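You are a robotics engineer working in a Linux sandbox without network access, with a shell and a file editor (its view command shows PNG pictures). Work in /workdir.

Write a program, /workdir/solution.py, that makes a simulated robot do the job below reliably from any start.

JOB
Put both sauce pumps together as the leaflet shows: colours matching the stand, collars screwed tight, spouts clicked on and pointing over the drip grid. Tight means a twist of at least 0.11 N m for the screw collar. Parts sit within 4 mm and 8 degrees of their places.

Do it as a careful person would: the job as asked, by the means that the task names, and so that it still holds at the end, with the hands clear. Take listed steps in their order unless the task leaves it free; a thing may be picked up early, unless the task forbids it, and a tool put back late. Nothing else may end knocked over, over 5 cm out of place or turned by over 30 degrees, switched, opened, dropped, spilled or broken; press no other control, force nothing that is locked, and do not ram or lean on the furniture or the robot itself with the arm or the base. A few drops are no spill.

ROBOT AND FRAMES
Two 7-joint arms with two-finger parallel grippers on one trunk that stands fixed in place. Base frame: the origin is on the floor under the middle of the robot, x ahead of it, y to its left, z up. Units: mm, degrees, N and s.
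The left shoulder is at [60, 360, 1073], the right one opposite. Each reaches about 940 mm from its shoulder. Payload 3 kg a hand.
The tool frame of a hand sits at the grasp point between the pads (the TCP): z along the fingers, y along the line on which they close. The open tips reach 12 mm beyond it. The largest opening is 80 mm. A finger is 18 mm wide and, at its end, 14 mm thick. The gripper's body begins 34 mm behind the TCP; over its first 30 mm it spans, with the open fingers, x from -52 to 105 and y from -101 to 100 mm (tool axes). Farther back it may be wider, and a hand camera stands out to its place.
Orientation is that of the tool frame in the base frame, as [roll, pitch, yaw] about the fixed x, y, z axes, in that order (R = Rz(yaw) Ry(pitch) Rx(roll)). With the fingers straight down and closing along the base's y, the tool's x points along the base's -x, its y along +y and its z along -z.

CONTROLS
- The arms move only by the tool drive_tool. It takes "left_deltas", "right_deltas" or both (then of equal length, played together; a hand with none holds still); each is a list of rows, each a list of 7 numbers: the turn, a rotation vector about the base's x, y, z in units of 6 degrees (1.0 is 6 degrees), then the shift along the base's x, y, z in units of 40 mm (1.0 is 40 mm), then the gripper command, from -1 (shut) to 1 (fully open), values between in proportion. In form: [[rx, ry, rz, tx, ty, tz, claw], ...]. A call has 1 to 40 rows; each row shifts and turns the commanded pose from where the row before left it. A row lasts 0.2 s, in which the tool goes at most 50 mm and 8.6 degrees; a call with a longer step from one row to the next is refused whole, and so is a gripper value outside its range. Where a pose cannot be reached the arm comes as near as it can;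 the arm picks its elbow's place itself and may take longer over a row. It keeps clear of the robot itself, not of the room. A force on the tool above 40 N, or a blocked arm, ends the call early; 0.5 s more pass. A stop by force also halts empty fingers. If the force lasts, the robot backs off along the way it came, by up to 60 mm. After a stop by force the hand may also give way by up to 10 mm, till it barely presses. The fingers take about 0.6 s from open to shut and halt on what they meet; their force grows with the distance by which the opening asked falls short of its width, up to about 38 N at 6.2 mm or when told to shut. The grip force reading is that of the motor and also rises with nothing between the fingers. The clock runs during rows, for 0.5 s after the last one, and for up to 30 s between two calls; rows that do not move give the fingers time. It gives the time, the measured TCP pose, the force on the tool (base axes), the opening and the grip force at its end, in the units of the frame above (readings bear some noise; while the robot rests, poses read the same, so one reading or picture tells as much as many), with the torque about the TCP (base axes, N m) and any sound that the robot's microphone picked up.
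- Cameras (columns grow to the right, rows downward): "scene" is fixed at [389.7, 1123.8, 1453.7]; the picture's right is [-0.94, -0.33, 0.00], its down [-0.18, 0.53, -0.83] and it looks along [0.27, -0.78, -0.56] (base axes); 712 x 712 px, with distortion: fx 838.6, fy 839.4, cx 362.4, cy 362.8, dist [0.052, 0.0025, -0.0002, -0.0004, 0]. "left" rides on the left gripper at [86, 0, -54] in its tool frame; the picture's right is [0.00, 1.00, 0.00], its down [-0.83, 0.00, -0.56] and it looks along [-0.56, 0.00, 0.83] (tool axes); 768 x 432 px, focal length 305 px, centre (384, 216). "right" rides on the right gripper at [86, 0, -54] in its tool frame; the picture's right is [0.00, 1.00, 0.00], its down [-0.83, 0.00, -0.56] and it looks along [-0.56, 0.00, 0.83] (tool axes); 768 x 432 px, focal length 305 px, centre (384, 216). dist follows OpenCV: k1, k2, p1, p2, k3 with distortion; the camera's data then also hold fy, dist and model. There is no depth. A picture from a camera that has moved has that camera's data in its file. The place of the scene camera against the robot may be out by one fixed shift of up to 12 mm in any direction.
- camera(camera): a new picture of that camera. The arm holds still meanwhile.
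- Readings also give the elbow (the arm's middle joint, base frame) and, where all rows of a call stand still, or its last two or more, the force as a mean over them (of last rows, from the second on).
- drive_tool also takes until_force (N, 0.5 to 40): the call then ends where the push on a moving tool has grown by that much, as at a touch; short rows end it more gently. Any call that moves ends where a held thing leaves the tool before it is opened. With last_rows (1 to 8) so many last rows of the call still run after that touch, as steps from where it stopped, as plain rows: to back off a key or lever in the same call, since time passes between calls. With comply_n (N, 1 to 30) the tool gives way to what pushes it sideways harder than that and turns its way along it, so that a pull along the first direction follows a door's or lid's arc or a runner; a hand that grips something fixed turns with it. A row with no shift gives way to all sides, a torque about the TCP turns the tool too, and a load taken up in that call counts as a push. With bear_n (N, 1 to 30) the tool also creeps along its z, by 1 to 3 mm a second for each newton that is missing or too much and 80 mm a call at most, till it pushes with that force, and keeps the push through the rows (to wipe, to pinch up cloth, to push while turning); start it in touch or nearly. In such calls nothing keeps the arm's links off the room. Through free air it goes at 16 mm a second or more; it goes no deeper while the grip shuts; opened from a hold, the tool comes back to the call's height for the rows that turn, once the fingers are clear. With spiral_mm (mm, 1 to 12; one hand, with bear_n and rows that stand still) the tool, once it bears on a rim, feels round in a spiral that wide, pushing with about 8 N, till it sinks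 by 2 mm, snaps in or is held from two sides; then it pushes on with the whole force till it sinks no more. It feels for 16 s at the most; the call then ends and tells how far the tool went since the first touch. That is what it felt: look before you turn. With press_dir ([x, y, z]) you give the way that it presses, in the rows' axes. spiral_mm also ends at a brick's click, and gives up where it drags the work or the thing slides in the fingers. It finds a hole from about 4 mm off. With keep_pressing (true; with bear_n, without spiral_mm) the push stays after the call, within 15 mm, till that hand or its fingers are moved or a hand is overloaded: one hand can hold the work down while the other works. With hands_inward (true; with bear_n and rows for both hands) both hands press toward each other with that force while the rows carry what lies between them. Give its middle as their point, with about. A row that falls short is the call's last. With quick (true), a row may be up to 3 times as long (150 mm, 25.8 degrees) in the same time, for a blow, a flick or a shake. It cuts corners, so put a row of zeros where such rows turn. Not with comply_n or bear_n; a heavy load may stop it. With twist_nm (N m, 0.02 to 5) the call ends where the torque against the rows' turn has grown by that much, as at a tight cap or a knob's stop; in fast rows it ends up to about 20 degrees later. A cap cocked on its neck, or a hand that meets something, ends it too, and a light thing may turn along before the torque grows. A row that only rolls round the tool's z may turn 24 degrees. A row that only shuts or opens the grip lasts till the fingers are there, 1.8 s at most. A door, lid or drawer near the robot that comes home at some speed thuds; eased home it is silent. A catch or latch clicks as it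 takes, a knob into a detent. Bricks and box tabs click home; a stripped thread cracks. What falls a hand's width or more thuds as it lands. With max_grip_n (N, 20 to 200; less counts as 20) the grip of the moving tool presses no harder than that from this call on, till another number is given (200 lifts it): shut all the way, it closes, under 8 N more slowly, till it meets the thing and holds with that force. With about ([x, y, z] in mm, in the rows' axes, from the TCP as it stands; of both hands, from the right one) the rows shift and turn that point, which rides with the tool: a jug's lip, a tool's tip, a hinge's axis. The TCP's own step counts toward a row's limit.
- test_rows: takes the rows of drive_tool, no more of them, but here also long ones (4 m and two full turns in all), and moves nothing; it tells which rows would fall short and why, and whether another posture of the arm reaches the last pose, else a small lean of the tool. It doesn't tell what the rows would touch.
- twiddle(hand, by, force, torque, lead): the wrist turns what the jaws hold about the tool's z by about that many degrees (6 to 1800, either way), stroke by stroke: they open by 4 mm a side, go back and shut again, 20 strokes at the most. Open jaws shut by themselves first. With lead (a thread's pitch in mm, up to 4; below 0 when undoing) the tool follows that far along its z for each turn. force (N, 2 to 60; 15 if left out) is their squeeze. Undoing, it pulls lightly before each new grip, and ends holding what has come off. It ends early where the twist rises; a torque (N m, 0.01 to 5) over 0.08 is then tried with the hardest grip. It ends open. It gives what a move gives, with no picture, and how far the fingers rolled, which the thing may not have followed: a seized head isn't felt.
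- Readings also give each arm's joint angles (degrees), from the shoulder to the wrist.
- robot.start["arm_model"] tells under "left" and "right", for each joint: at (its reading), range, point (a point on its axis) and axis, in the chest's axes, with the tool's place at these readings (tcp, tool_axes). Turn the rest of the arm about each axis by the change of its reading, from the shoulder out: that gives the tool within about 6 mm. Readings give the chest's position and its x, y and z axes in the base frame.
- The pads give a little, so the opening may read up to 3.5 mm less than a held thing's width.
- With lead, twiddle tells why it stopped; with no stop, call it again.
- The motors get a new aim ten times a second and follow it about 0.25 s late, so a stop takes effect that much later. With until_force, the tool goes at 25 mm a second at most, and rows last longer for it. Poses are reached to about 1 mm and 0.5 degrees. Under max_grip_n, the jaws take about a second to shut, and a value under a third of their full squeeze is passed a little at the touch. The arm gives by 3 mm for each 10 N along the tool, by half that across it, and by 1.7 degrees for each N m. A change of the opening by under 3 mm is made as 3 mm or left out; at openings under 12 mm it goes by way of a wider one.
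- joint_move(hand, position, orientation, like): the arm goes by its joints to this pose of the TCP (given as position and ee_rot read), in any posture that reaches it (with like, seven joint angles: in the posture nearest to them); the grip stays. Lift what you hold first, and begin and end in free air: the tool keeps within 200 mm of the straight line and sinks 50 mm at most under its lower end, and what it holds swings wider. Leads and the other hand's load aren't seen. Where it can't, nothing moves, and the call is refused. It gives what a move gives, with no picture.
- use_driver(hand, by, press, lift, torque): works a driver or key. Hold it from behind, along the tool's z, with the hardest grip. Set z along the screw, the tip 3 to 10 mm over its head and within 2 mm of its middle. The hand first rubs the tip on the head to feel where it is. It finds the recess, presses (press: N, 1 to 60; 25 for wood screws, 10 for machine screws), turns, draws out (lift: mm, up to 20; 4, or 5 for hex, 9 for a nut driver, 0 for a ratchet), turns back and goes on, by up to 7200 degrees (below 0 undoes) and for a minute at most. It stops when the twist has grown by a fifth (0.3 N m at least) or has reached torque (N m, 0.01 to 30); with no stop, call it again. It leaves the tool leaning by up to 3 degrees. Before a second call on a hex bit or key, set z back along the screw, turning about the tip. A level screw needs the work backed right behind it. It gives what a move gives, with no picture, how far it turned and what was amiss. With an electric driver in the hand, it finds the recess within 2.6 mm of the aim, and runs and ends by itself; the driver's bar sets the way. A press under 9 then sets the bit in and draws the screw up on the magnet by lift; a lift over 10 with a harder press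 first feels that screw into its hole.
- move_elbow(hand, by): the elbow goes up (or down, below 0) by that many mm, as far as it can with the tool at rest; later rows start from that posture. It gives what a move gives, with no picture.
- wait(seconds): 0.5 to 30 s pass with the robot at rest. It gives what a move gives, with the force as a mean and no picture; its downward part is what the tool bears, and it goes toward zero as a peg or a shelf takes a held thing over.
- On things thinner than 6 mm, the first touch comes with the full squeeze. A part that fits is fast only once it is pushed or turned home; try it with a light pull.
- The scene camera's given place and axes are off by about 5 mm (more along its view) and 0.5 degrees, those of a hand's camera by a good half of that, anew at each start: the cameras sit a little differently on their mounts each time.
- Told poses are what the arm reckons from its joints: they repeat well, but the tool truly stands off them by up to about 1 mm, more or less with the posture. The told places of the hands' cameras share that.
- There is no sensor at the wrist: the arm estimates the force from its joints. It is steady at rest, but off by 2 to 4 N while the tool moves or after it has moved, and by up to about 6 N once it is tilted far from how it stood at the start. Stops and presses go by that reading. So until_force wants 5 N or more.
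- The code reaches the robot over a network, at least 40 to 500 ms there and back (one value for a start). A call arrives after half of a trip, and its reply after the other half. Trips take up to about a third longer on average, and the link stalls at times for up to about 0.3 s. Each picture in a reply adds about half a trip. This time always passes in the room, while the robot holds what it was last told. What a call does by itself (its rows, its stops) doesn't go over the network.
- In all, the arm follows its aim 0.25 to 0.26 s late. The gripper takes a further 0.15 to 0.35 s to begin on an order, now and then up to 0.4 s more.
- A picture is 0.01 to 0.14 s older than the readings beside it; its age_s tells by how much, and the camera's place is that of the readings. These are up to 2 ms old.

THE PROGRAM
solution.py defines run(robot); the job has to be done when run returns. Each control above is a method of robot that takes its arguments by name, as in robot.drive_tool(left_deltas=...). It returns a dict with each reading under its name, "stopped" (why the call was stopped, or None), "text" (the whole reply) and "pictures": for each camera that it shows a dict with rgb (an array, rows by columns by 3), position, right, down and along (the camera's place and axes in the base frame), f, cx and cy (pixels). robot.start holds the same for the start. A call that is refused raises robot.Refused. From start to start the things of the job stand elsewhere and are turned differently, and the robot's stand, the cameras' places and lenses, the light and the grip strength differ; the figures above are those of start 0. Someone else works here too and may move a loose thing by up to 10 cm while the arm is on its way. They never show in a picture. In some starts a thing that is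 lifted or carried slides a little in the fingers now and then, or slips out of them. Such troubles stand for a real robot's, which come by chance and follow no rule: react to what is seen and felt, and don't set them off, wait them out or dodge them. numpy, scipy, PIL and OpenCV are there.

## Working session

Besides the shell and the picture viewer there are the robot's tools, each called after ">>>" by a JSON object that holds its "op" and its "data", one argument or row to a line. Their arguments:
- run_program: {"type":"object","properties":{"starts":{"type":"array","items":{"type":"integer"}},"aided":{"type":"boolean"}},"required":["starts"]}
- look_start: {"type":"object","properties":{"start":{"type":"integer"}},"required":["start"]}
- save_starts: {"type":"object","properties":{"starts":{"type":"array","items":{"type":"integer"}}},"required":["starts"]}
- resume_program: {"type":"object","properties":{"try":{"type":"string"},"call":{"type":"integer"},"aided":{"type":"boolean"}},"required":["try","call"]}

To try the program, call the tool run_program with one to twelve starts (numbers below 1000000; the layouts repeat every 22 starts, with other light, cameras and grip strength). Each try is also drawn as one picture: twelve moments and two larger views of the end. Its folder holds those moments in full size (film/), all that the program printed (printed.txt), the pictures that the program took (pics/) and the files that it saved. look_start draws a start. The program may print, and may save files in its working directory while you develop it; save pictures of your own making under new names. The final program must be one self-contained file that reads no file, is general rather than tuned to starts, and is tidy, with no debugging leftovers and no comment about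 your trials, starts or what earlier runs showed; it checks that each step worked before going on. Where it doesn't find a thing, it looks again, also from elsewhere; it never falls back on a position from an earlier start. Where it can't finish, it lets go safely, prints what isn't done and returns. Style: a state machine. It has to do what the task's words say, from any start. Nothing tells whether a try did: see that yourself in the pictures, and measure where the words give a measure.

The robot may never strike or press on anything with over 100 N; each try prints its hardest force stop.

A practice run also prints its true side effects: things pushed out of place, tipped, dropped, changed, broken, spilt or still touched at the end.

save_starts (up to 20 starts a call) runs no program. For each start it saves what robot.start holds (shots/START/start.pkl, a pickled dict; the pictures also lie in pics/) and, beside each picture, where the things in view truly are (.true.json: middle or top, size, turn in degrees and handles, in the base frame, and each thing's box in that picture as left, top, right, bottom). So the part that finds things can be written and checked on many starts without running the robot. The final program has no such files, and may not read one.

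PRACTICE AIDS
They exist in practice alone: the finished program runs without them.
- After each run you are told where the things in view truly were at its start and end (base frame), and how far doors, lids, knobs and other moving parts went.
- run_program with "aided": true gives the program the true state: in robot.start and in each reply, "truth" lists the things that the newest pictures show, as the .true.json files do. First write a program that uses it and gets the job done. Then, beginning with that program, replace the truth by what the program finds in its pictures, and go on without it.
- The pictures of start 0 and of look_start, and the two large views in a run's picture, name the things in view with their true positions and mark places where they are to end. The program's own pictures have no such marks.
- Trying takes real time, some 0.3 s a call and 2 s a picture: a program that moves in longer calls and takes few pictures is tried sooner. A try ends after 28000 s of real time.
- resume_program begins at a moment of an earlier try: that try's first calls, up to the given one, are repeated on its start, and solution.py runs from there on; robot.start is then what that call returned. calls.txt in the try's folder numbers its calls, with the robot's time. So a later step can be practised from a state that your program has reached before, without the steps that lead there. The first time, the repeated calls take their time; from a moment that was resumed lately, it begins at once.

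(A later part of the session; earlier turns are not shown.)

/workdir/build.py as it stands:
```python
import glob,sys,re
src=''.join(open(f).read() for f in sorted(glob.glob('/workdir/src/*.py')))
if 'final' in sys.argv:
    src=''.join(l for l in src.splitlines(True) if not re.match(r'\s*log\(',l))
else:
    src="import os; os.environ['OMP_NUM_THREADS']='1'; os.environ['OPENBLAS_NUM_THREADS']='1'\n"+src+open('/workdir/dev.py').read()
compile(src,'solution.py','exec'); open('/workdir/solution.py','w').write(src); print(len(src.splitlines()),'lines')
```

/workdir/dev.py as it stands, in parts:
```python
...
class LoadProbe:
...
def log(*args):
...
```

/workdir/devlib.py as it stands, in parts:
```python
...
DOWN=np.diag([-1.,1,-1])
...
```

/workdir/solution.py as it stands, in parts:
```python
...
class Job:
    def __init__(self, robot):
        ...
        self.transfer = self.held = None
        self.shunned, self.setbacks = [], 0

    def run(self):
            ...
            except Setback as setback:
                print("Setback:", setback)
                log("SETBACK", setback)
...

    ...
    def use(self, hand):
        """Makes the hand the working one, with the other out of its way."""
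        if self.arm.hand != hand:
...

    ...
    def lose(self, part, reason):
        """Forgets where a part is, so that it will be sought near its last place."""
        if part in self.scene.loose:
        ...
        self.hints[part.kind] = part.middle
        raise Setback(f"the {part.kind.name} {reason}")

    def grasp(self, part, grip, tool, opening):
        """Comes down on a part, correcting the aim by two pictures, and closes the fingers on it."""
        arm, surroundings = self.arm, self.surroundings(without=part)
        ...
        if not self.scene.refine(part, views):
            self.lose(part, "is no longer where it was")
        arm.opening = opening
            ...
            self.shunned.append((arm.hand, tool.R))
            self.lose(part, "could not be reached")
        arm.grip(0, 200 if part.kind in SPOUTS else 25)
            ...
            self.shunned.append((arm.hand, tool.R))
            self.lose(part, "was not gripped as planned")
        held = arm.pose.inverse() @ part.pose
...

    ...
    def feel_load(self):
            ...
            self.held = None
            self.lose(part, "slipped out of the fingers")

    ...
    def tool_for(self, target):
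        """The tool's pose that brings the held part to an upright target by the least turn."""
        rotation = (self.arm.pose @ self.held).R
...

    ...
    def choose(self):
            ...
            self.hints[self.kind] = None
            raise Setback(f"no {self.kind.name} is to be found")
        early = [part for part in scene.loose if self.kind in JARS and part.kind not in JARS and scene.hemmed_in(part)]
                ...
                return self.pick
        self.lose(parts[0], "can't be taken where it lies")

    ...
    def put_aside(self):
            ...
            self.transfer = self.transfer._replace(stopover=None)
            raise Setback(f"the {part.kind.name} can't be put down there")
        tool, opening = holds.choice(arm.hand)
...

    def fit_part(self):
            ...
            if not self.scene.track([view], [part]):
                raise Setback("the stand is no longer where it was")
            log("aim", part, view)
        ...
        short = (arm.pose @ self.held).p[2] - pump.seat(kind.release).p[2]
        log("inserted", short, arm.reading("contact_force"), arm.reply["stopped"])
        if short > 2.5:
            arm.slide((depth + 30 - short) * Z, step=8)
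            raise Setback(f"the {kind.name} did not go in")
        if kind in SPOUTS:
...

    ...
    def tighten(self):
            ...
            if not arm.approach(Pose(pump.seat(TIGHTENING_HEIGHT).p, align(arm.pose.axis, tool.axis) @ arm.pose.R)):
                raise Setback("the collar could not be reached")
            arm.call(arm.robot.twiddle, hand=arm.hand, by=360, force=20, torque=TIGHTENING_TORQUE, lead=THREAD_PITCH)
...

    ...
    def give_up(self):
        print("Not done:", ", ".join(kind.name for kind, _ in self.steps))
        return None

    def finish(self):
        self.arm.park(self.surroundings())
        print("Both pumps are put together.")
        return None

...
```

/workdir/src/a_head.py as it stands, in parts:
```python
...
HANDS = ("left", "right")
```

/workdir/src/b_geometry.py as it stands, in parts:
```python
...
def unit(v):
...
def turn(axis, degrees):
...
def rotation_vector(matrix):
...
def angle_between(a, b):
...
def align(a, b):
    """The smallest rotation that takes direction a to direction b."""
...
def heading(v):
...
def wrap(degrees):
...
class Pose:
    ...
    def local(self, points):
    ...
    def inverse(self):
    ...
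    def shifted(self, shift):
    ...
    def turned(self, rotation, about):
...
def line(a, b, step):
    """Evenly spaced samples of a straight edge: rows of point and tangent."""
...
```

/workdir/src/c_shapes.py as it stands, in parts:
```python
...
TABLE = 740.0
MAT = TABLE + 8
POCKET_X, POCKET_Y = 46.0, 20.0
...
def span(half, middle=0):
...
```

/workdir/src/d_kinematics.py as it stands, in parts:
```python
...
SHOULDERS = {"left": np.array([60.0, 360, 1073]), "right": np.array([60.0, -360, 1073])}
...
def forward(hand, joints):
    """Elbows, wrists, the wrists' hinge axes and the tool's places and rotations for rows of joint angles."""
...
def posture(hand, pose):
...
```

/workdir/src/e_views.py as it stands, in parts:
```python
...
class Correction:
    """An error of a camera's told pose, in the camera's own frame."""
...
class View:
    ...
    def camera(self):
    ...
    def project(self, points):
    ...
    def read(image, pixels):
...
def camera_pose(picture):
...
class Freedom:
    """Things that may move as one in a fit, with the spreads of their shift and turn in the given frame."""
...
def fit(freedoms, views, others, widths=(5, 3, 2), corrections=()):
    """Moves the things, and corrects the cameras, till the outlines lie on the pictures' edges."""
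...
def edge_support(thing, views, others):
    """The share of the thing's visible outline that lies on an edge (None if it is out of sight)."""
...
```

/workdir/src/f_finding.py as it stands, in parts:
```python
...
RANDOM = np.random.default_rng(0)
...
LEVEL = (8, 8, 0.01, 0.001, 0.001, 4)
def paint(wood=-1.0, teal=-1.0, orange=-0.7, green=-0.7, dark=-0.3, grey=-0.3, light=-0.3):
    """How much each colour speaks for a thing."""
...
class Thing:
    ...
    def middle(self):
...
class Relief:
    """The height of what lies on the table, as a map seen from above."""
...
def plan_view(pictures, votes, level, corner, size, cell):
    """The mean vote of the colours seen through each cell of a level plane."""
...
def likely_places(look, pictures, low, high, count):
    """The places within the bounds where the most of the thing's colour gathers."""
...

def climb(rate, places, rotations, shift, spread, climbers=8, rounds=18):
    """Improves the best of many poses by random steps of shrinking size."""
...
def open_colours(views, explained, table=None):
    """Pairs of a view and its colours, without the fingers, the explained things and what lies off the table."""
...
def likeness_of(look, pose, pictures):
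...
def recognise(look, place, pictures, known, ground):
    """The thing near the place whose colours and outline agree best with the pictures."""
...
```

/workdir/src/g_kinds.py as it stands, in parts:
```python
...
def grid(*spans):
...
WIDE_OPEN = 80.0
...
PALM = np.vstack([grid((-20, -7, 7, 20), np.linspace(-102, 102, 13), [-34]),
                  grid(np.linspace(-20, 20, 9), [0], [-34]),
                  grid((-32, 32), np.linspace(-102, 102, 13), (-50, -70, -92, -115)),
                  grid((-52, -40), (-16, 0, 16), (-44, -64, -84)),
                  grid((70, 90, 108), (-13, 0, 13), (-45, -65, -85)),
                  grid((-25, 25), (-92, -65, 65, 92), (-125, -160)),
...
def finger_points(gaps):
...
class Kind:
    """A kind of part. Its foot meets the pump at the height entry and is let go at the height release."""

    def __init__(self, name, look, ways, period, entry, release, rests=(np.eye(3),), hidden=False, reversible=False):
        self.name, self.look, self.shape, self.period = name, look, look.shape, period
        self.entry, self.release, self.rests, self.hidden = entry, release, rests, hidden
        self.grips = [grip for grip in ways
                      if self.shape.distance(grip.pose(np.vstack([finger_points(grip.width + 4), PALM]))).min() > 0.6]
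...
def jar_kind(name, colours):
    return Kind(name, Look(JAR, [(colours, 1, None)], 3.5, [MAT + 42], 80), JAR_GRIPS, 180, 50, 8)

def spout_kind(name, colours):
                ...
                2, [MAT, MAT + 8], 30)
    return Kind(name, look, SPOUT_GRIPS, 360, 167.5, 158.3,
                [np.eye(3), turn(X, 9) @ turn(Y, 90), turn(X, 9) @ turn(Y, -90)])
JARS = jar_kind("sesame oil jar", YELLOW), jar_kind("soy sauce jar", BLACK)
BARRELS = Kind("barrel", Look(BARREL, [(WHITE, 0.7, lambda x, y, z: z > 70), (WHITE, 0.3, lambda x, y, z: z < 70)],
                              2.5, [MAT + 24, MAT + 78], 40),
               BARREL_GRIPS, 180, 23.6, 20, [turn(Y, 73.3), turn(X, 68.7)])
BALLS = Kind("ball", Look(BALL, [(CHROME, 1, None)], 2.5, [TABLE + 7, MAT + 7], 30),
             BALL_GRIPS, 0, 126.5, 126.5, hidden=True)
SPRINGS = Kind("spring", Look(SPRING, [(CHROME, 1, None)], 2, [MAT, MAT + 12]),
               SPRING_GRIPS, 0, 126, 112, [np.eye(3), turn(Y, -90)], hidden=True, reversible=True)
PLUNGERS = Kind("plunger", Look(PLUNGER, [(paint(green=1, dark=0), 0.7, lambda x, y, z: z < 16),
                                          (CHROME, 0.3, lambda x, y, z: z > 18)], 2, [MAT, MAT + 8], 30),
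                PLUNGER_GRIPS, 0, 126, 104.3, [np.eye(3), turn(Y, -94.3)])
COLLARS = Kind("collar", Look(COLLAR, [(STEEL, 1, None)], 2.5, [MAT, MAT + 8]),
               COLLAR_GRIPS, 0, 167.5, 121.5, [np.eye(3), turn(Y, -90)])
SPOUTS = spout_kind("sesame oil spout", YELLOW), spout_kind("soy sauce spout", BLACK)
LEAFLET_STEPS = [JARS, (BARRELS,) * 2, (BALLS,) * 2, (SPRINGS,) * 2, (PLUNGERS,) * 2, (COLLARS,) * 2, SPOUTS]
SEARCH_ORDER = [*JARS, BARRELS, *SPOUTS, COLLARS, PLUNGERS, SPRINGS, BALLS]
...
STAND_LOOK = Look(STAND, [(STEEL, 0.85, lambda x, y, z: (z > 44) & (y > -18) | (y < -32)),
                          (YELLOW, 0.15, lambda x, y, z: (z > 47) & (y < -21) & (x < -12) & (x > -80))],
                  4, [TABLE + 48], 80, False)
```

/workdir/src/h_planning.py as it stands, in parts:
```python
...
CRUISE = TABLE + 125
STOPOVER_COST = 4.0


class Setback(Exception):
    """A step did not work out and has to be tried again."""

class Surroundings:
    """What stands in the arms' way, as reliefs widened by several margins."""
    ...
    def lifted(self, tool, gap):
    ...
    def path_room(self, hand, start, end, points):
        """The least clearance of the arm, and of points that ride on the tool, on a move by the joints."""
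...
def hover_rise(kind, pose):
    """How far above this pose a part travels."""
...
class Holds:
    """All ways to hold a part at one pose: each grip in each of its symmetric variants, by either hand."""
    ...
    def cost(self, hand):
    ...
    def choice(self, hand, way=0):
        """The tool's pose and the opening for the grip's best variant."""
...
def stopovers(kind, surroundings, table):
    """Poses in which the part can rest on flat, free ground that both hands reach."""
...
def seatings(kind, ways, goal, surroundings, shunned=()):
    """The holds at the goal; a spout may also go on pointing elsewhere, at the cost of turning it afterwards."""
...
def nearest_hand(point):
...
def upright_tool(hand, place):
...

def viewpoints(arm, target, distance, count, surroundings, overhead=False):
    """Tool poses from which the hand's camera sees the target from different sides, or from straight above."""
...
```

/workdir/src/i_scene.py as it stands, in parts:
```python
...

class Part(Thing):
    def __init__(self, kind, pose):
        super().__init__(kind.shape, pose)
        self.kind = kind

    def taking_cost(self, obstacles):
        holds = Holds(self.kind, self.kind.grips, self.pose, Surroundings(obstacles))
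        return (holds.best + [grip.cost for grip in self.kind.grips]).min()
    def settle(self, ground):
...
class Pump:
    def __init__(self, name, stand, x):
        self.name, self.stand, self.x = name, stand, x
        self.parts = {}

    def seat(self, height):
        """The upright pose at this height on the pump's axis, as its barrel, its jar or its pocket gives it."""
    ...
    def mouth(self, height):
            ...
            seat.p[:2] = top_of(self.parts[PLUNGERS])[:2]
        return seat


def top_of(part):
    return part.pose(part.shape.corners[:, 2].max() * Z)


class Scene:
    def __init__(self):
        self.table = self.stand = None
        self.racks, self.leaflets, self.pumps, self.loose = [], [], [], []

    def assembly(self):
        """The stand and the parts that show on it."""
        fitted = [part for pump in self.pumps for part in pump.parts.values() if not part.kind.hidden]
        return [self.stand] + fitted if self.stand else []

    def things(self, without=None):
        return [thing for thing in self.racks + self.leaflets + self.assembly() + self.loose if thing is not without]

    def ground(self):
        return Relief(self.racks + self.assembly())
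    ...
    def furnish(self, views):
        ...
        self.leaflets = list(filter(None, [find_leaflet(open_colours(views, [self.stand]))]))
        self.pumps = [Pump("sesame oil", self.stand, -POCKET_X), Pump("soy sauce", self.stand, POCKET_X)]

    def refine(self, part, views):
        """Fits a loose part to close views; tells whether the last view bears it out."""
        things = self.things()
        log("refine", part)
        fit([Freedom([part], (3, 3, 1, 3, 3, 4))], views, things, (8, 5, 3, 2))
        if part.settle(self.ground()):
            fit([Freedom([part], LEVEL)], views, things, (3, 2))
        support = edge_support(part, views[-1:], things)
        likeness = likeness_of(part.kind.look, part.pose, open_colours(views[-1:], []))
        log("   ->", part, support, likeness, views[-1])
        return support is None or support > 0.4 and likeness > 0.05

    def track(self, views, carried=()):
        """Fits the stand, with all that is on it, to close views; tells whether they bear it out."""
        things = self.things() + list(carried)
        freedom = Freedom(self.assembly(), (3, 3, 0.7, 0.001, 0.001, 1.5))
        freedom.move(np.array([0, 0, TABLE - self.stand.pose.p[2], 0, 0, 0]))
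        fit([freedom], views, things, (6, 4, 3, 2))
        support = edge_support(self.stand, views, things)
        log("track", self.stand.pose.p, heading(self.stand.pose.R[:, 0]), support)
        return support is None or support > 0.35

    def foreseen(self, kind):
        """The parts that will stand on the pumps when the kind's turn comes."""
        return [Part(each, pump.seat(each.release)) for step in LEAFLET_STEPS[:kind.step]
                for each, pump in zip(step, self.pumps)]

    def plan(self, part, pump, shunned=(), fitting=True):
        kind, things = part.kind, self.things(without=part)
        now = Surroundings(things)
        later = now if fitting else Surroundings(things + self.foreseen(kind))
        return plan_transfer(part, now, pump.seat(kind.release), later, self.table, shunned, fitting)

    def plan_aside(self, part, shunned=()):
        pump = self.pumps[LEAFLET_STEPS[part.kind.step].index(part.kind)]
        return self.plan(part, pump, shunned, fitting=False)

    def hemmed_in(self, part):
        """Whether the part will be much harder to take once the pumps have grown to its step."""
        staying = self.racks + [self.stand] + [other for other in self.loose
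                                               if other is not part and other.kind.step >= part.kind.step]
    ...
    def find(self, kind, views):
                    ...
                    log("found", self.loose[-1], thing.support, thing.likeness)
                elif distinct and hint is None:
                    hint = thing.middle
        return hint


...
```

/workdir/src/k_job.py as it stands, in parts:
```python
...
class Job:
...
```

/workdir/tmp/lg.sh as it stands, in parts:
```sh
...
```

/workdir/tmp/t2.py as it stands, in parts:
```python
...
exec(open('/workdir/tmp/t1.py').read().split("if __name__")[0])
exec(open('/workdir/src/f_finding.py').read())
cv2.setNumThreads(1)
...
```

View /workdir/tmp/m.png

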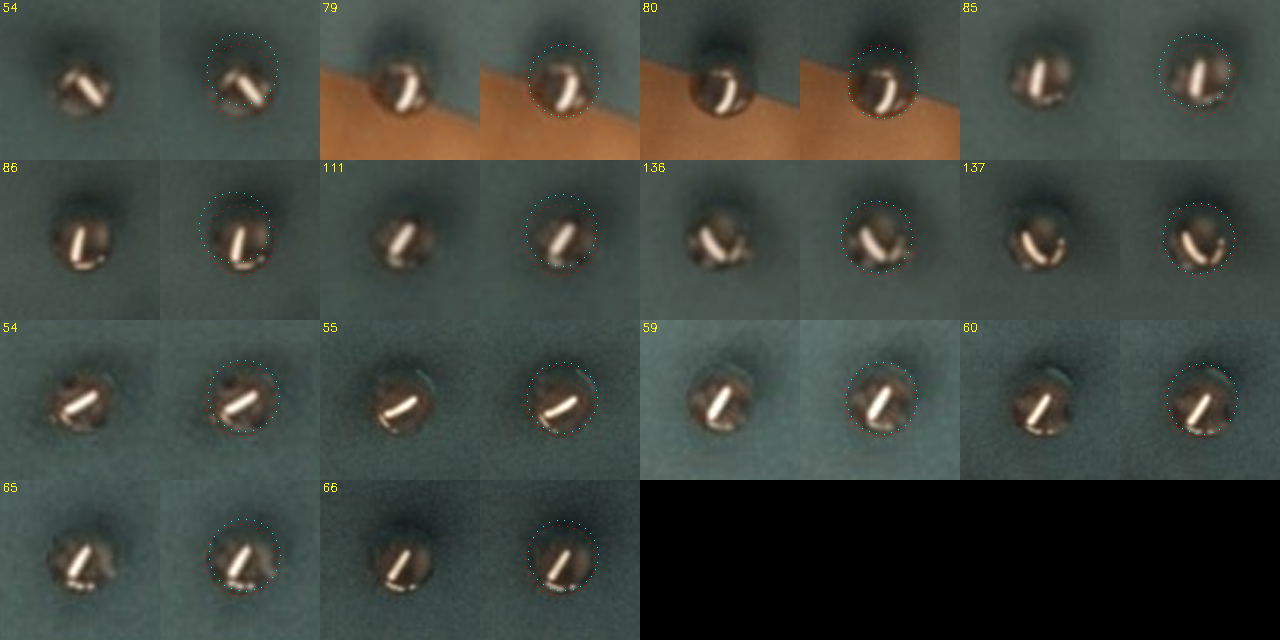

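```bash
cd /workdir && cat > tmp/b2.py <<'EOF'
exec(open('/workdir/tmp/ov.py').read())
import sys
def blob(pictures,middle,votes):
    cell,half=0.5,48
    plan=plan_view(pictures,votes,middle[2]+1.4,middle[:2]-half*cell,(2*half+1,)*2,cell)
    r=ndimage.gaussian_filter(plan,4/cell)-ndimage.gaussian_filter(plan,8/cell)
    r=r[half-14:half+15,half-14:half+15]
    return (np.array(np.unravel_index(r.argmax(),r.shape))-14)*cell,r.max()
rng=np.random.default_rng(1)
V=[paint(teal=-1,wood=0,dark=.5,grey=1,light=1),paint(teal=-1,wood=-.4,dark=.7,grey=1,light=1)]
for run,l,ns in lines(r'-> ball',sys.argv[1]):
    v,things=load(run,ns[0]); p=vec(l); t=nearest(things,p,'ball'); tr=p-vec(l,'err')
    pics=open_colours([v],[o for o in things if o is not t and isinstance(o,Part)])
    out=[blob(pics,tr,vv) for vv in V]
    off=[blob(pics,tr+turn(Z,a)@X*25,V[0])[1] for a in range(0,360,45)]
    print(run,ns[0],vec(l,'err')[:2],*[f'{o[0]} {o[1]:.2f}' for o in out],'off %.2f'%max(off))
EOF
python tmp/b2.py '019*'
```

```text
019_start0 54 [-1.8 -1.8] [0. 1.] 0.47 [0. 1.] 0.47 off 0.01
019_start0 79 [-0.7 -0.1] [ 0.  -0.5] 0.31 [ 0.  -0.5] 0.34 off 0.15
019_start0 80 [-0.8  0.4] [0.  0.5] 0.22 [0.  0.5] 0.24 off 0.13
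019_start0 85 [-1.4  2. ] [0.5 1. ] 0.46 [0.5 1. ] 0.46 off -0.00
019_start0 86 [-1.6  3.2] [0.5 0. ] 0.46 [0.5 0. ] 0.46 off -0.00
019_start0 111 [-1.   1.9] [0.5 0.5] 0.46 [0.5 0.5] 0.46 off -0.00
019_start0 136 [-0.   1.1] [0.5 0.5] 0.47 [0.5 0.5] 0.47 off -0.00
019_start0 137 [0.1 0.6] [ 0.  -0.5] 0.44 [ 0.  -0.5] 0.44 off 0.01
019_start14 54 [-0.4  1.1] [ 0.  -0.5] 0.47 [ 0.  -0.5] 0.47 off -0.00
019_start14 55 [-0.3  0.7] [ 0.5 -0.5] 0.47 [ 0.5 -0.5] 0.47 off -0.00
019_start14 59 [0.1 0.6] [0. 0.] 0.47 [0. 0.] 0.47 off -0.00
019_start14 60 [0.1 0.5] [ 0.5 -1. ] 0.47 [ 0.5 -1. ] 0.47 off -0.00
019_start14 65 [0.2 1.3] [0.5 0. ] 0.47 [0.5 0. ] 0.47 off -0.00
019_start14 66 [-0.1  1.4] [ 0.  -0.5] 0.46 [ 0.  -0.5] 0.46 off -0.00
```

```bash
cd /workdir && grep -n "heard" -r runs/015*/printed.txt runs/014*/printed.txt devlib.py tmp/e13.py | head -5; python - <<'EOF'
import re
def sub(path, old, new, count=1):
    s=open(path).read(); assert old in s, (path, old); open(path,'w').write(s.replace(old,new,count))
# --- finding: ball blob
sub('src/f_finding.py','''def climb(''','''def ball_blob(pictures, middle):
    """Where near the given middle a ball mirrors the room (its rim mirrors the ground), and how plainly."""
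    cell, half, reach = 0.5, 48, 16
    votes = plan_view(pictures, paint(wood=-0.4, dark=0.7, grey=1, light=1), middle[2] + 1.4,
                      middle[:2] - half * cell, (2 * half + 1,) * 2, cell)
    blobs = ndimage.gaussian_filter(votes, 4 / cell) - ndimage.gaussian_filter(votes, 8 / cell)
    blobs = blobs[half - reach:half + reach + 1, half - reach:half + reach + 1]
    offset = np.array(np.unravel_index(blobs.argmax(), blobs.shape)) - reach
    return middle + cell * np.append(offset, 0), blobs.max() * (np.abs(offset).max() < reach)


def climb(''')
s=open('src/i_scene.py').read()
a=s.index('    def refine(self'); b=s.index('    def foreseen(')
s=s[:a]+'''    def refine(self, part, views):
        """Fits a loose part to close views; tells whether the last view bears it out."""
        things, ground = self.things(), self.ground()
        if part.kind is BALLS:
            middle, contrast = ball_blob(open_colours(views[-1:], self.things(without=part)[len(self.racks):]), part.middle)
            part.pose = part.pose.shifted(middle - part.middle)
            log("   ->", part, contrast, views[-1])
            return contrast > 0.12
        if not part.settle(ground):
            fit([Freedom([part], (3, 3, 1, 3, 3, 4))], views, things, (8, 5, 3, 2))
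        if part.settle(ground):
            fit([Freedom([part], LEVEL)], views, things, (8, 5, 3, 2))
        support = edge_support(part, views[-1:], things)
        log("   ->", part, support, likeness_of(part.kind.look, part.pose, open_colours(views[-1:], [])), views[-1])
        return support is None or support > 0.45

    def track(self, views, carried=()):
        """Fits the stand, then what has play on it, to close views; tells whether they bear it out."""
        things, assembly = self.things() + list(carried), self.assembly()
        poses = [thing.pose for thing in assembly]
        freedom = Freedom(assembly, (3, 3, 0.7, 0.001, 0.001, 1.5))
        freedom.move(np.array([0, 0, TABLE - self.stand.pose.p[2], 0, 0, 0]))
        fit([freedom], views, things, (8, 5, 3, 2))
        support = edge_support(self.stand, views, things)
        log("track", self.stand.pose.p, heading(self.stand.pose.R[:, 0]), support)
        if support is not None and support < 0.35:
            for thing, pose in zip(assembly, poses):
                thing.pose = pose
            return False
        for pump in self.pumps:
            if pump.shown():
                fit([Freedom(pump.shown(), (0.7, 0.7, 0.01, 0.001, 0.001, 1))], views, things, (3, 2))
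            if PLUNGERS in pump.parts:
                plunger = pump.parts[PLUNGERS]
                fit([Freedom([plunger], (0.01, 0.01, 0.01, 2, 2, 0.01), Pose(plunger.pose(8 * Z)))],
                    views, things, (6, 4, 3, 2))
        return True

    def find_stand(self, views):
        """Finds the stand anew, with all that is on it; tells whether it did."""
        pictures = open_colours(views, self.leaflets, self.table)
        stands = [recognise(STAND_LOOK, place, pictures, self.racks, Relief([]))
                  for place in likely_places(STAND_LOOK, pictures, *self.bounds(), 3)]
        for stand in sorted(stands, key=Thing.merit)[-1:]:
            motion = stand.pose @ self.stand.pose.inverse()
            for thing in self.assembly():
                thing.pose = motion @ thing.pose
        return self.track(views)

'''+s[b:]
s=s.replace('''        fitted = [part for pump in self.pumps for part in pump.parts.values() if not part.kind.hidden]
        return [self.stand] + fitted if self.stand else []
''','''        return [self.stand] + [part for pump in self.pumps for part in pump.shown()] if self.stand else []
''')
s=s.replace('''    def seat(self, height):''','''    def shown(self):
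        return [part for part in self.parts.values() if not part.kind.hidden]

    def seat(self, height):''')
s=s.replace('''                elif distinct and hint is None:
                    hint = thing.middle
''','''                elif distinct and hint is None:
                    hint = thing.middle
                    log("hint", kind.name, hint, thing.support, thing.likeness)
''')
open('src/i_scene.py','w').write(s)
EOF
cat > src/j_arm.py <<'EOF'


# --------------------------------------------------------------------------
# One arm with its gripper and camera
# --------------------------------------------------------------------------

TOUCH_FORCE = 6
PARKING = {"left": Pose((430, 650, 1030), turn(Z, 30) @ DOWN), "right": Pose((430, -650, 1030), turn(Z, -30) @ DOWN)}


class Arm:
    def __init__(self, robot, hand):
        self.robot, self.hand, self.reply = robot, hand, robot.start
        self.camera_in_tool = self.pose.inverse() @ camera_pose(robot.start["pictures"][hand])
        self.mount = Correction([3, 3, 5, 0.3, 0.3, 0.3])
        self.opening = WIDE_OPEN
        self.snaps = 0

    def reading(self, name):
        return np.array(self.reply[f"{self.hand}_{name}"], float)

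    @property
    def pose(self):
        return Pose(self.reading("position"),
                    Rotation.from_euler("xyz", self.reading("ee_rot"), degrees=True).as_matrix())

    @property
    def joints(self):
        return self.reading("joint angles")

    @property
    def gap(self):
        return float(self.reading("finger_gap"))

    def call(self, control, **arguments):
        """Gives an order; tells whether it ran to its end."""
        try:
            self.reply = control(**arguments)
        except self.robot.Refused as refusal:
            raise Refusal(f"the {self.hand} arm refused an order: {refusal}") from refusal
        self.snaps += "snap" in str(self.reply.get("heard"))
        return not self.reply["stopped"]

    def look(self):
        picture = self.robot.camera(camera=self.hand)["pictures"][self.hand]
        return View(picture, self.mount, self.camera_in_tool, self.gap)

    def slide(self, shift, spin=np.zeros(3), step=12, **options):
        count = int(np.clip(np.ceil(max(np.linalg.norm(shift) / step, np.linalg.norm(spin) / 4)), 1, 40))
        row = np.r_[spin / count / 6, shift / count / 40, self.opening / 40 - 1].tolist()
        return self.call(self.robot.drive_tool, **{f"{self.hand}_deltas": [row] * count}, **options)

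    def move(self, target, **options):
        start = self.pose
        return self.slide(target.p - start.p, rotation_vector(target.R @ start.R.T), **options)

    def approach(self, target):
        """Moves slowly, stopping at a touch; tells whether the target was reached."""
        for _ in range(2):
            self.move(target, step=5, until_force=TOUCH_FORCE)
            log("  approach", self.pose.p - target.p, self.reading("contact_force"), self.reply["stopped"])
            if np.linalg.norm(self.pose.p - target.p) < 2:
                return True
        return False

    def lower(self, shifts):
        """Goes down by the shifts in turn. One touch may be a graze; the second ends the way."""
        touches = 0
        for shift in shifts:
            while touches < 2:
                height = self.pose.p[2]
                if self.slide(shift, step=4, until_force=TOUCH_FORCE):
                    break
                log("  touch", self.pose.p, self.reading("contact_force"))
                touches += 1
                shift = shift * max(1 - (self.pose.p[2] - height) / shift[2], 0.1)

    def grip(self, opening, force=25):
        self.opening = min(opening, WIDE_OPEN)
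        self.slide(np.zeros(3), max_grip_n=force)

    def twiddle(self, degrees, torque, pitch):
        """Turns what lies between the fingers; tells whether the twist rose to the torque."""
        self.call(self.robot.twiddle, hand=self.hand, by=degrees, force=20, torque=torque,
                  lead=float(np.sign(degrees)) * pitch)
        return "torque asked" in self.reply["text"]

    def within_reach(self, pose):
        """The pose, drawn toward the shoulder as far as it takes, and the joint angles for it."""
        inward = unit((SHOULDERS[self.hand] - pose.p) * (1, 1, 0))
        for pull in range(0, 200, 10):
            joints = posture(self.hand, pose.shifted(pull * inward))
            if joints is not None:
                return pose.shifted(pull * inward), joints
        raise Setback(f"the {self.hand} arm does not reach that far")

    def swing(self, goal, splits=3):
        """Goes to the joint angles, in shorter legs where the arm refuses the whole way."""
        _, _, _, (place,), (rotation,) = forward(self.hand, goal[None])
        angles = Rotation.from_matrix(rotation).as_euler("xyz", degrees=True)
        try:
            return self.call(self.robot.joint_move, hand=self.hand, position=place.tolist(),
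                             orientation=angles.tolist(), like=goal.tolist())
        except Refusal:
            log("  refused", splits, self.joints, goal)
            if not splits:
                raise
        return self.swing((self.joints + goal) / 2, splits - 1) and self.swing(goal, splits - 1)

    def travel(self, target, surroundings, load=np.zeros((0, 3))):
        """Goes to the target over the top of all things; load holds the corners of what the hand carries."""
        points = np.vstack([finger_points(self.gap), PALM, load])
        level, arrived = CRUISE, True
        for _ in range(6):
            lows = [pose(points)[:, 2].min() for pose in (self.pose, target)]
            if lows[0] < level - 5:
                arrived = self.move(self.within_reach(self.pose.shifted((level - lows[0]) * Z))[0], step=20)
            end, joints = self.within_reach(target.shifted(max(level - lows[1], 0) * Z))
            room = surroundings.path_room(self.hand, self.joints, joints, points)
            if room > 10 or not arrived:
                break
            level = max(level, min(lows)) + 16 - room
        else:
            raise Setback(f"the {self.hand} arm finds no free way")
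        arrived = arrived and self.swing(joints)
        log("  travel", self.hand, end.p, level, self.joints, np.abs(self.joints - joints).max(), self.reply["stopped"])
        if arrived and np.linalg.norm(self.pose.p - target.p) > 4:
            arrived = self.move(target)
        if not arrived:
            raise Setback(f"the {self.hand} arm was stopped on its way")

    def park(self, surroundings):
        if np.linalg.norm(self.pose.p - PARKING[self.hand].p) > 20:
            self.travel(PARKING[self.hand], surroundings)
EOF
python - <<'EOF'
def sub(path, old, new, count=1):
    s=open(path).read(); assert old in s, (path, old); open(path,'w').write(s.replace(old,new,count))
sub('/workdir/src/h_planning.py','''class Surroundings:''','''class Refusal(Setback):
    """The robot refused an order, and nothing moved."""


class Surroundings:''')
EOF
grep -rn "heard" runs/01[0-5]*/printed.txt | head -5
```

```text
runs/015_start0/printed.txt:15:   >> heard: snap
runs/015_start0/printed.txt:15:   >> heard: snap
```

```bash
cd /workdir && cat > src/k_job.py <<'EOF'


# --------------------------------------------------------------------------
# The job, as a state machine: each state is a method that returns the next
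# --------------------------------------------------------------------------

SURVEY_HEIGHT = TABLE + 260
SURVEY = {"right": [(620, 100, 0), (620, -100, 0), (620, -300, 0), (770, -250, 0), (740, 0, 0), (700, 80, -90),
                    (750, -100, -90), (750, -290, 90), (740, -60, 90), (760, -120, 180)],
          "left": [(620, 700, 0), (770, 620, 0), (770, 380, 0), (620, 480, 0), (620, 240, 0), (750, 320, 90),
                   (720, 90, 90), (760, 330, -90), (750, 700, -90), (790, 500, 180), (790, 230, 180)]}
BACK_OFF = 25
AIM_OFFSETS = ((0, 0), (0, 0), (1.6, 0), (-1.6, 0), (0, 1.6), (0, -1.6))
TIGHTENING_HEIGHT, THREAD_PITCH, TIGHTENING_TORQUE = 138, 3, 0.2
TIGHTENING_TURNS = (360, 360, 360, 120, 120, 120, 120, 120)
CLICK_FORCES = (27, 34)
MOST_SETBACKS = 14


def backed_off(tool):
    return tool.shifted(-BACK_OFF * tool.axis)


class Job:
    def __init__(self, robot):
        self.arms = {hand: Arm(robot, hand) for hand in HANDS}
        self.arm = self.arms["left"]
        self.scene = Scene()
        self.steps = [(kind, index) for step in LEAFLET_STEPS for index, kind in enumerate(step)] + [(SPOUTS[0], 0)]
        self.hints, self.stand_lost = {}, False
        self.transfer = self.held = None
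        self.shunned, self.counts = [], collections.Counter()

    def run(self):
        state = self.survey
        while state:
            log("STATE", state.__name__, self.steps[0][0].name if self.steps else "")
            try:
                state = state()
            except Setback as setback:
                print("Setback:", setback)
                log("SETBACK", setback)
                self.counts["setbacks"] += 1
                state = self.recover if self.counts["setbacks"] <= MOST_SETBACKS else self.give_up

    # ----- looking

    @property
    def kind(self):
        return self.steps[0][0]

    @property
    def pump(self):
        return self.scene.pumps[self.steps[0][1]]

    def surroundings(self, without=None):
        return Surroundings(self.scene.things(without))

    def use(self, hand):
        """Makes the hand the working one, with the other out of its way."""
        if self.arm.hand != hand:
            self.arm.park(self.surroundings())
        self.arm = self.arms[hand]

    def views_from(self, poses):
        surroundings, views = self.surroundings(), []
        for pose in poses:
            self.arm.travel(pose, surroundings, self.load())
            if self.held is None and self.arm.opening < WIDE_OPEN:
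                self.arm.grip(WIDE_OPEN)
            views.append(self.arm.look())
        return views

    def sweep(self):
        """Pictures of the whole table, from stations that shift a little after each setback."""
        views = []
        shift = RANDOM.uniform(-30, 10, 3) * min(self.counts["setbacks"], 1)
        for hand, stations in SURVEY.items():
            self.use(hand)
            views += self.views_from(Pose(shift + (x, y, SURVEY_HEIGHT), turn(Z, yaw) @ DOWN) for x, y, yaw in stations)
        return views

    def look_at(self, target, distance, count, overhead=False):
        if self.held is None:
            self.use(nearest_hand(target))
        poses = viewpoints(self.arm, target, distance, count, self.surroundings(), overhead)
        return self.views_from(poses)

    def watch_stand(self, views):
        if not self.scene.track(views, [] if self.held is None else [self.transfer.part]):
            self.stand_lost = True
            raise Setback("the stand is no longer where it was")

    def lose(self, part, reason):
        """Forgets where a part is, so that it will be sought near its last place."""
        self.scene.forget(part)
        self.hints[part.kind] = part.middle
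        raise Setback(f"the {part.kind.name} {reason}")

    # ----- holding

    def grasp(self, part, grip, tool, opening):
        """Comes down on a part, correcting the aim by two pictures, and closes the fingers on it."""
        arm, surroundings = self.arm, self.surroundings(without=part)
        part.pose = tool @ grip.pose.inverse()
        views = self.views_from([tool.shifted(hover_rise(part.kind, part.pose) * Z)])
        if not self.scene.refine(part, views):
            self.lose(part, "is no longer where it was")
        arm.opening = opening
        arm.move(backed_off(surroundings.lifted(part.pose @ grip.pose, opening)).shifted(22 * Z))
        if not self.scene.refine(part, views + [arm.look()]):
            self.lose(part, "is no longer where it was")
        tool = surroundings.lifted(part.pose @ grip.pose, opening)
        if not (arm.approach(backed_off(tool)) and arm.approach(tool.shifted(-6 * tool.axis)) and arm.approach(tool)):
            self.miss(part, opening, "could not be reached")
        arm.grip(0, 200 if part.kind in SPOUTS else 25)
        log("closed", arm.gap, grip.width)
        if not -4.5 < arm.gap - grip.width < 2.5:
            self.miss(part, opening, "was not gripped as planned")
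        held = arm.pose.inverse() @ part.pose
        pinch = held @ grip.pose
        self.held = held.turned(align(pinch.R[:, 1], Y), pinch.p).shifted(-pinch.p[1] * Y)

    def miss(self, part, opening, reason):
        self.shunned.append((self.arm.hand, self.arm.pose.R))
        self.withdraw(opening)
        self.lose(part, reason)

    def withdraw(self, opening):
        self.arm.grip(opening)
        self.held = None
        self.arm.move(backed_off(self.arm.pose), step=6)
        self.arm.slide(25 * Z)

    def load(self):
        return np.zeros((0, 3)) if self.held is None else self.held(self.transfer.part.shape.corners)

    def feel_load(self):
        part = self.transfer.part
        part.pose = self.arm.pose @ self.held
        if self.arm.gap < self.transfer.grip.width - 5:
            self.held = None
            self.lose(part, "slipped out of the fingers")

    def see_load(self):
        """Takes a picture and follows in it how the part sits between the fingers."""
        self.feel_load()
        part, view = self.transfer.part, self.arm.look()
        part.pose = view.tool @ self.held
        log("load", LoadProbe(part, view, self.held, self.scene.things()))
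        self.scene.follow(part, view)
        self.held = view.tool.inverse() @ part.pose
        return view

    def actual_grip(self):
        return self.transfer.grip._replace(pose=self.held.inverse())

    def tool_for(self, target):
        """The tool's pose that brings the held part to an upright target by the least turn."""
        rotation = (self.arm.pose @ self.held).R
        rotation = align(rotation[:, 2], Z) @ rotation
        if self.kind.period:
            fold = 360 / self.kind.period
            rotation = turn(Z, wrap(fold * (heading(target.R[:, 0]) - heading(rotation[:, 0]))) / fold) @ rotation
        return Pose(target.p, rotation) @ self.held.inverse()

    def click_on(self, spout):
        """Presses the held spout down till its catch snaps, and takes the push off again."""
        arm, start = self.arm, self.arm.pose
        for force in CLICK_FORCES:
            if not arm.snaps:
                arm.slide(-22 * Z, step=2, until_force=force)
                log("pressed", force, arm.pose.p - start.p, arm.reading("contact_force"), arm.snaps, arm.reply["stopped"])
                arm.move(start.shifted(-1.0 * Z), step=3)
        spout.fast = arm.snaps > 0

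    # ----- states

    def survey(self):
        views = self.sweep()
        self.scene.furnish(views)
        for kind in SEARCH_ORDER:
            hint = self.scene.find(kind, views)
            if self.scene.missing(kind):
                self.hints[kind] = hint
        return self.choose

    def search(self):
        kind, place = self.hints.popitem()
        views = []
        if place is not None:
            views = self.look_at(np.append(place[:2], MAT), 290, 4)
            self.scene.find(kind, views)
        if self.scene.missing(kind):
            self.scene.find(kind, views + self.sweep())
        return self.choose

    def seek_stand(self):
        if not self.scene.find_stand(self.look_at(self.scene.stand.middle, 340, 4)):
            raise Setback("the stand is not to be seen")
        self.stand_lost = False
        return self.recover

    def choose(self):
        scene = self.scene
        if self.hints:
            return self.search
        if not self.steps:
            return self.finish
        if self.kind in self.pump.parts:
            return self.inspect_bore if self.kind.hidden else self.inspect
        parts = [part for part in scene.loose if part.kind is self.kind]
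        if not parts:
            self.hints[self.kind] = None
            raise Setback(f"no {self.kind.name} is to be found")
        self.transfer = scene.next_transfer(parts, self.pump, self.shunned)
        if self.transfer is None:
            self.lose(parts[0], "can't be taken where it lies")
        log("plan", self.transfer.part, self.transfer.hand, self.transfer.cost, self.transfer.grip.pose.p, angle_between(-self.transfer.grip.pose.axis, Z), angle_between(-self.transfer.tool.axis, Z), self.transfer.opening, self.transfer.stopover and self.transfer.stopover.p)
        return self.pick

    def pick(self):
        _, part, hand, grip, tool, opening, stopover = self.transfer
        self.use(hand)
        self.grasp(part, grip, tool, opening)
        self.scene.forget(part)
        self.see_load()
        rise = hover_rise(part.kind, part.pose)
        for shift, step in ((12, 6), (rise - 12, 18)):
            self.arm.slide(shift * Z, step=step)
            self.feel_load()
        return self.put_aside if stopover else self.fit_part

    def put_aside(self):
        arm, part, surroundings = self.arm, self.transfer.part, self.surroundings()
        self.counts["setbacks"] += 0.5
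        choices = [self.transfer.stopover] if self.transfer.stopover else stopovers(part.kind, surroundings, self.scene.table)
        self.transfer = self.transfer._replace(stopover=None)
        holds = min((Holds(part.kind, [self.actual_grip()], pose, surroundings) for pose in choices),
                    key=lambda each: each.cost(arm.hand), default=None)
        if holds is None or not np.isfinite(holds.cost(arm.hand)):
            raise Setback(f"the {part.kind.name} can't be put down there")
        tool, opening = holds.choice(arm.hand)
        rest = tool @ self.held
        arm.travel(tool.shifted(hover_rise(part.kind, rest) * Z), surroundings, self.load())
        for height in (25, 6):
            self.see_load()
            arm.move(rest.shifted(height * Z) @ self.held.inverse(), step=height / 2)
        self.feel_load()
        arm.slide(-14 * Z, step=3, until_force=TOUCH_FORCE)
        self.feel_load()
        log("put down", part.pose.p - rest.p, arm.reading("contact_force"), arm.reply["stopped"])
        self.withdraw(opening)
        part.settle(self.scene.ground())
        self.scene.loose.append(part)
        return self.choose

    def fit_part(self):
        arm, kind, pump, part = self.arm, self.kind, self.pump, self.transfer.part
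        surroundings = self.surroundings()
        holds = min(seatings(kind, [self.actual_grip()], pump.seat(kind.release), surroundings),
                    key=lambda each: each.cost(arm.hand))
        if not np.isfinite(holds.cost(arm.hand)):
            return self.put_aside
        tool, opening = holds.choice(arm.hand)
        swivel = pump.seat(kind.release).inverse() @ holds.pose
        aside = turn(Z, heading(tool.R[:, 1]) - 90)[:, :2] @ AIM_OFFSETS[self.counts["misses"] % len(AIM_OFFSETS)]
        arm.travel(tool.shifted(hover_rise(kind, holds.pose) * Z), surroundings, self.load())
        for height in (28, 10, 3):
            view = self.see_load()
            self.watch_stand([view])
            log("aim", part, view)
            arm.approach(self.tool_for(pump.mouth(kind.entry + height).shifted(aside) @ swivel))
        self.feel_load()
        arm.snaps = 0
        arm.lower(np.diff(pump.way_in(kind), axis=0))
        self.feel_load()
        short = part.pose.p[2] - pump.seat(kind.release).p[2]
        log("inserted", short, arm.reading("contact_force"), arm.reply["stopped"])
        if short > 2.5:
            self.counts["misses"] += 1
            arm.slide((kind.entry - kind.release + 30 - short) * Z, step=8)
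            raise Setback(f"the {kind.name} did not go in")
        if kind in SPOUTS:
            self.click_on(part)
        self.withdraw(opening)
        pump.parts[kind] = part
        return self.choose

    def inspect_bore(self):
        kind, pump = self.kind, self.pump
        views = self.look_at(top_of(pump.parts[BARRELS]), 125, 1, overhead=True)
        self.watch_stand(views)
        log("bore", kind.name, views[0].project(pump.seat(64).p), views[0])
        return self.advance

    def inspect(self):
        kind, pump = self.kind, self.pump
        part = pump.parts[kind]
        views = self.look_at(top_of(part), 170, 2 + self.counts["doubts"])
        self.watch_stand(views)
        if not self.scene.seated(part, pump, views):
            self.counts["doubts"] += 1
            if self.counts["doubts"] % 3 == 0:
                self.lose(part, "is not in its place")
            raise Setback(f"the {kind.name} is not clearly seen in its place")
        log("bore", "empty", pump.seat(64).p, self.look_at(top_of(part), 125, 1, overhead=True)[0]) if kind is BARRELS else None
        if kind is COLLARS and not (part.fast and pump.height_of(part) < kind.home + 3):
            return self.tighten
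        if kind in SPOUTS and (abs(pump.spout_error(part)) > 3.5 or not part.fast and not self.counts["adjustments"]):
            return self.adjust_spout
        return self.advance

    def tighten(self):
        """Screws the collar down till the twist rises; one that has jammed high up is first undone."""
        pump, collar = self.pump, self.pump.parts[COLLARS]
        self.counts["setbacks"] += 2
        self.use(nearest_hand(pump.seat(TIGHTENING_HEIGHT).p))
        arm, tool = self.arm, upright_tool(self.arm.hand, pump.seat(TIGHTENING_HEIGHT).p)
        self.watch_stand(self.views_from([tool.shifted(-55 * tool.axis)]))
        undoing = int(collar.fast) * (1 + round((COLLARS.release - pump.height_of(collar)) / THREAD_PITCH))
        collar.fast = False
        for degrees in (-360,) * undoing + TIGHTENING_TURNS:
            arm.opening = 52
            place = pump.seat(TIGHTENING_HEIGHT + THREAD_PITCH * abs(degrees) / 360).p
            if not arm.approach(Pose(place, align(arm.pose.axis, tool.axis) @ arm.pose.R)):
                raise Setback("the collar could not be reached")
            collar.fast = arm.twiddle(degrees, TIGHTENING_TORQUE * (1 if degrees > 0 else 2), THREAD_PITCH) and degrees > 0
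            log("twiddle", arm.pose.p - place, angle_between(arm.pose.axis, -Z), arm.joints, arm.gap, [line for line in arm.reply["text"].split("\n") if not line.startswith(("left", "right", "chest", "clock"))])
            if collar.fast:
                break
        self.withdraw(52)
        collar.pose, pump.parts[PLUNGERS].pose = pump.seat(COLLARS.home), pump.seat(PLUNGERS.home)
        return self.inspect

    def adjust_spout(self):
        """Takes the spout on its pump again, turns it toward the drip grid and presses it if it has not clicked."""
        pump, spout = self.pump, self.pump.parts[self.kind]
        self.counts["adjustments"] += 1
        self.counts["setbacks"] += 1
        self.use(nearest_hand(top_of(spout)))
        arm, by = self.arm, float(np.clip(pump.spout_error(spout), -95, 95))
        tool = turning_grip(arm.hand, spout.pose, by)
        self.watch_stand(self.views_from([tool.shifted(-55 * tool.axis)]))
        arm.opening = 46
        if not arm.approach(Pose(spout.pose(SPOUT_GRIP_HEIGHT * Z), tool.R)):
            raise Setback(f"the {self.kind.name} could not be reached")
        arm.grip(0, 200)
        arm.slide(np.zeros(3), -by * arm.pose.axis)
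        spout.pose = spout.pose.turned(turn(Z, by), spout.pose.p)
        arm.snaps = int(spout.fast)
        self.click_on(spout)
        self.withdraw(46)
        return self.inspect

    def advance(self):
        self.steps.pop(0)
        self.shunned.clear()
        self.counts.clear()
        return self.choose

    def recover(self):
        if self.held is not None:
            self.feel_load()
        if self.stand_lost:
            return self.seek_stand
        if self.held is not None:
            self.counts["carries"] += 1
            due = self.transfer.part.kind is self.kind and self.counts["carries"] % 4
            return self.fit_part if due else self.put_aside
        return self.choose if self.scene.stand else self.survey

    def give_up(self):
        try:
            if self.held is not None:
                self.put_aside()
            self.arm.park(self.surroundings())
        except Setback:
            if self.held is not None:
                self.arm.lower([-200 * Z])
                self.withdraw(self.arm.gap + 12)
        print("Not done:", ", ".join(dict.fromkeys(f"{kind.name} ({PUMP_NAMES[index]} pump)" for kind, index in self.steps)))

    def finish(self):
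        self.arm.park(self.surroundings())
        print("Both pumps are put together.")


def run(robot):
    Job(robot).run()
EOF
python - <<'EOF'
def sub(path, old, new, count=1):
    path='/workdir/'+path
    s=open(path).read(); assert old in s, (path, old); open(path,'w').write(s.replace(old,new,count))
sub('src/j_arm.py','''"snap" in str(self.reply.get("heard"))''','''"snap" in self.reply["text"]''')
sub('src/g_kinds.py','''    """A kind of part. Its foot meets the pump at the height entry and is let go at the height release."""

    def __init__(self, name, look, ways, period, entry, release, rests=(np.eye(3),), hidden=False, reversible=False):
        self.name, self.look, self.shape, self.period = name, look, look.shape, period
        self.entry, self.release, self.rests, self.hidden = entry, release, rests, hidden
''','''    """A kind of part. The heights over the table are those at which its foot meets the pump, is let go, and ends."""

    def __init__(self, name, look, ways, period, heights, rests=(np.eye(3),), hidden=False, reversible=False):
        self.name, self.look, self.shape, self.period = name, look, look.shape, period
        self.entry, self.release, self.home = heights
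        self.rests, self.hidden = rests, hidden
''')
sub('src/g_kinds.py','JAR_GRIPS, 180, 50, 8)','JAR_GRIPS, 180, (50, 8, 8))')
sub('src/g_kinds.py','360, 167.5, 158.3,','360, (167.5, 158.3, 157),')
sub('src/g_kinds.py','180, 23.6, 20,','180, (23.6, 20, 20),')
sub('src/g_kinds.py','0, 126.5, 126.5,','0, (126.5, 126.5, 57),')
sub('src/g_kinds.py','0, 126, 112,','0, (126, 112, 71),')
sub('src/g_kinds.py','0, 126, 104.3,','0, (126, 104.3, 104.3),')
sub('src/g_kinds.py','0, 167.5, 121.5,','0, (167.5, 121.5, 112),')
sub('src/h_planning.py','''def viewpoints(''','''def turning_grip(hand, spout, degrees):
    """The tool pose across a fitted spout's head from which the wrist can turn it by so many degrees."""
    tool = upright_tool(hand, spout(SPOUT_GRIP_HEIGHT * Z))
    rolls = [wrap(heading(tool.R[:, 0]) - heading(spout.R[:, 0]) + side) for side in (90, -90)]
    return tool @ Pose(rotation=turn(Z, min(rolls, key=lambda roll: abs(roll - degrees / 2))))


def viewpoints(''')
sub('src/h_planning.py','''STOPOVER_COST = 4.0
''','''STOPOVER_COST = 4.0
SPOUT_GRIP_HEIGHT = 15
''')
sub('src/i_scene.py','''        self.kind = kind

''','''        self.kind = kind
        self.fast = False

''')
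sub('src/i_scene.py','''    def __init__(self, name, stand, x):
        self.name, self.stand, self.x = name, stand, x
''','''    def __init__(self, stand, x):
        self.stand, self.x = stand, x
''')
sub('src/i_scene.py','''[Pump("sesame oil", self.stand, -POCKET_X), Pump("soy sauce", self.stand, POCKET_X)]''','''[Pump(self.stand, x) for x in span(POCKET_X)]''')
sub('src/i_scene.py','''class Part(Thing):''','''PUMP_NAMES = ("sesame oil", "soy sauce")


class Part(Thing):''')
sub('src/i_scene.py','''        return seat


def top_of''','''        return seat

    def way_in(self, kind):
        """The way of a part's foot from just over the mouth till it is let go or must have touched."""
        depth = kind.entry - kind.release
        if PLUNGERS in self.parts:
            return [self.mouth(kind.entry + 3).p, self.mouth(kind.entry - 0.45 * depth).p,
                    self.seat(kind.entry - 0.85 * depth).p, self.seat(kind.release - 5).p]
        return [self.seat(kind.entry + 3).p, self.seat(kind.release - (0 if kind.hidden else 5)).p]

    def height_of(self, part):
        return part.pose.p[2] - self.stand.pose.p[2]

    def spout_error(self, spout):
        """By how many degrees the spout has to be turned to point over the drip grid."""
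        return wrap(heading(self.stand.pose.R[:, 0]) - heading(spout.pose.R[:, 0]))


def top_of''')
sub('src/i_scene.py','''    def ground(self):''','''    def forget(self, part):
        self.loose = [other for other in self.loose if other is not part]
        for pump in self.pumps:
            pump.parts = {kind: other for kind, other in pump.parts.items() if other is not part}

    def ground(self):''')
sub('src/i_scene.py','''    def find_stand(self''','''    def follow(self, part, view):
        """Fits a held part to the picture if it has plainly slid down or turned between the fingers."""
        if part.kind is BALLS:
            return
        things, slid, closing = self.things(), Part(part.kind, part.pose), view.tool.R[:, 1]
        level = unit(np.cross(closing, Z))
        frame = Pose(view.tool.p, np.column_stack([level, closing, np.cross(level, closing)]))
        fit([Freedom([slid], (0.5, 0.3, 4, 0.3, 4, 0.3), frame)], [view], things, (12, 8, 5, 3, 2))
        distance = np.linalg.norm(slid.pose(part.shape.corners) - part.pose(part.shape.corners), axis=1).mean()
        before, after = (edge_support(each, [view], things) or 0 for each in (part, slid))
        log("follow", distance, before, after, frame.local(slid.middle) - frame.local(part.middle), rotation_vector(frame.R.T @ slid.pose.R @ part.pose.R.T @ frame.R))
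        if distance > 2.5 and after > max(before + 0.12, 0.5):
            log("SLID")
            part.pose = slid.pose

    def seated(self, part, pump, views):
        """Fits a part on its pump to close views; tells whether it sits in its place."""
        kind, things = part.kind, self.things(without=part)
        trials = [Part(kind, part.pose.shifted((height - pump.height_of(part)) * Z))
                  for height in np.arange(kind.home, kind.release + 4, 4)]
        for trial in trials:
            fit([Freedom([trial], (1.5, 1.5, 1.5, 2, 2, 4))], views, things, (8, 5, 3, 2))
            trial.support = edge_support(trial, views, things) or 0
        best = max(trials, key=Thing.merit)
        pocket = self.stand.pose.local(best.pose.p) - (pump.x, POCKET_Y, 0)
        log("inspect", best, best.support, pocket, pump.spout_error(best), *views)
        if best.support < 0.5 or np.linalg.norm(pocket[:2]) > 5 or not kind.home - 3 < pocket[2] < kind.release + 3:
            return False
        part.pose = best.pose
        return True

    def find_stand(self''')
sub('src/i_scene.py','''    def hemmed_in(self''','''    def next_transfer(self, parts, pump, shunned):
        """Frees what the pumps would hem in; else brings one of the parts on; else clears what blocks them."""
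        early = [part for part in self.loose if parts[0].kind in JARS and part.kind not in JARS and self.hemmed_in(part)]
        for plans in ((self.plan_aside(part, shunned) for part in early),
                      (self.plan(part, pump, shunned) for part in parts),
                      (self.plan_aside(other, shunned) for part in parts for other in self.blockers(part))):
            possible = [plan for plan in plans if np.isfinite(plan.cost)]
            if possible:
                return min(possible, key=lambda plan: plan.cost)
        return None

    def hemmed_in(self''')
EOF
python build.py
```

```text
2057 lines
```

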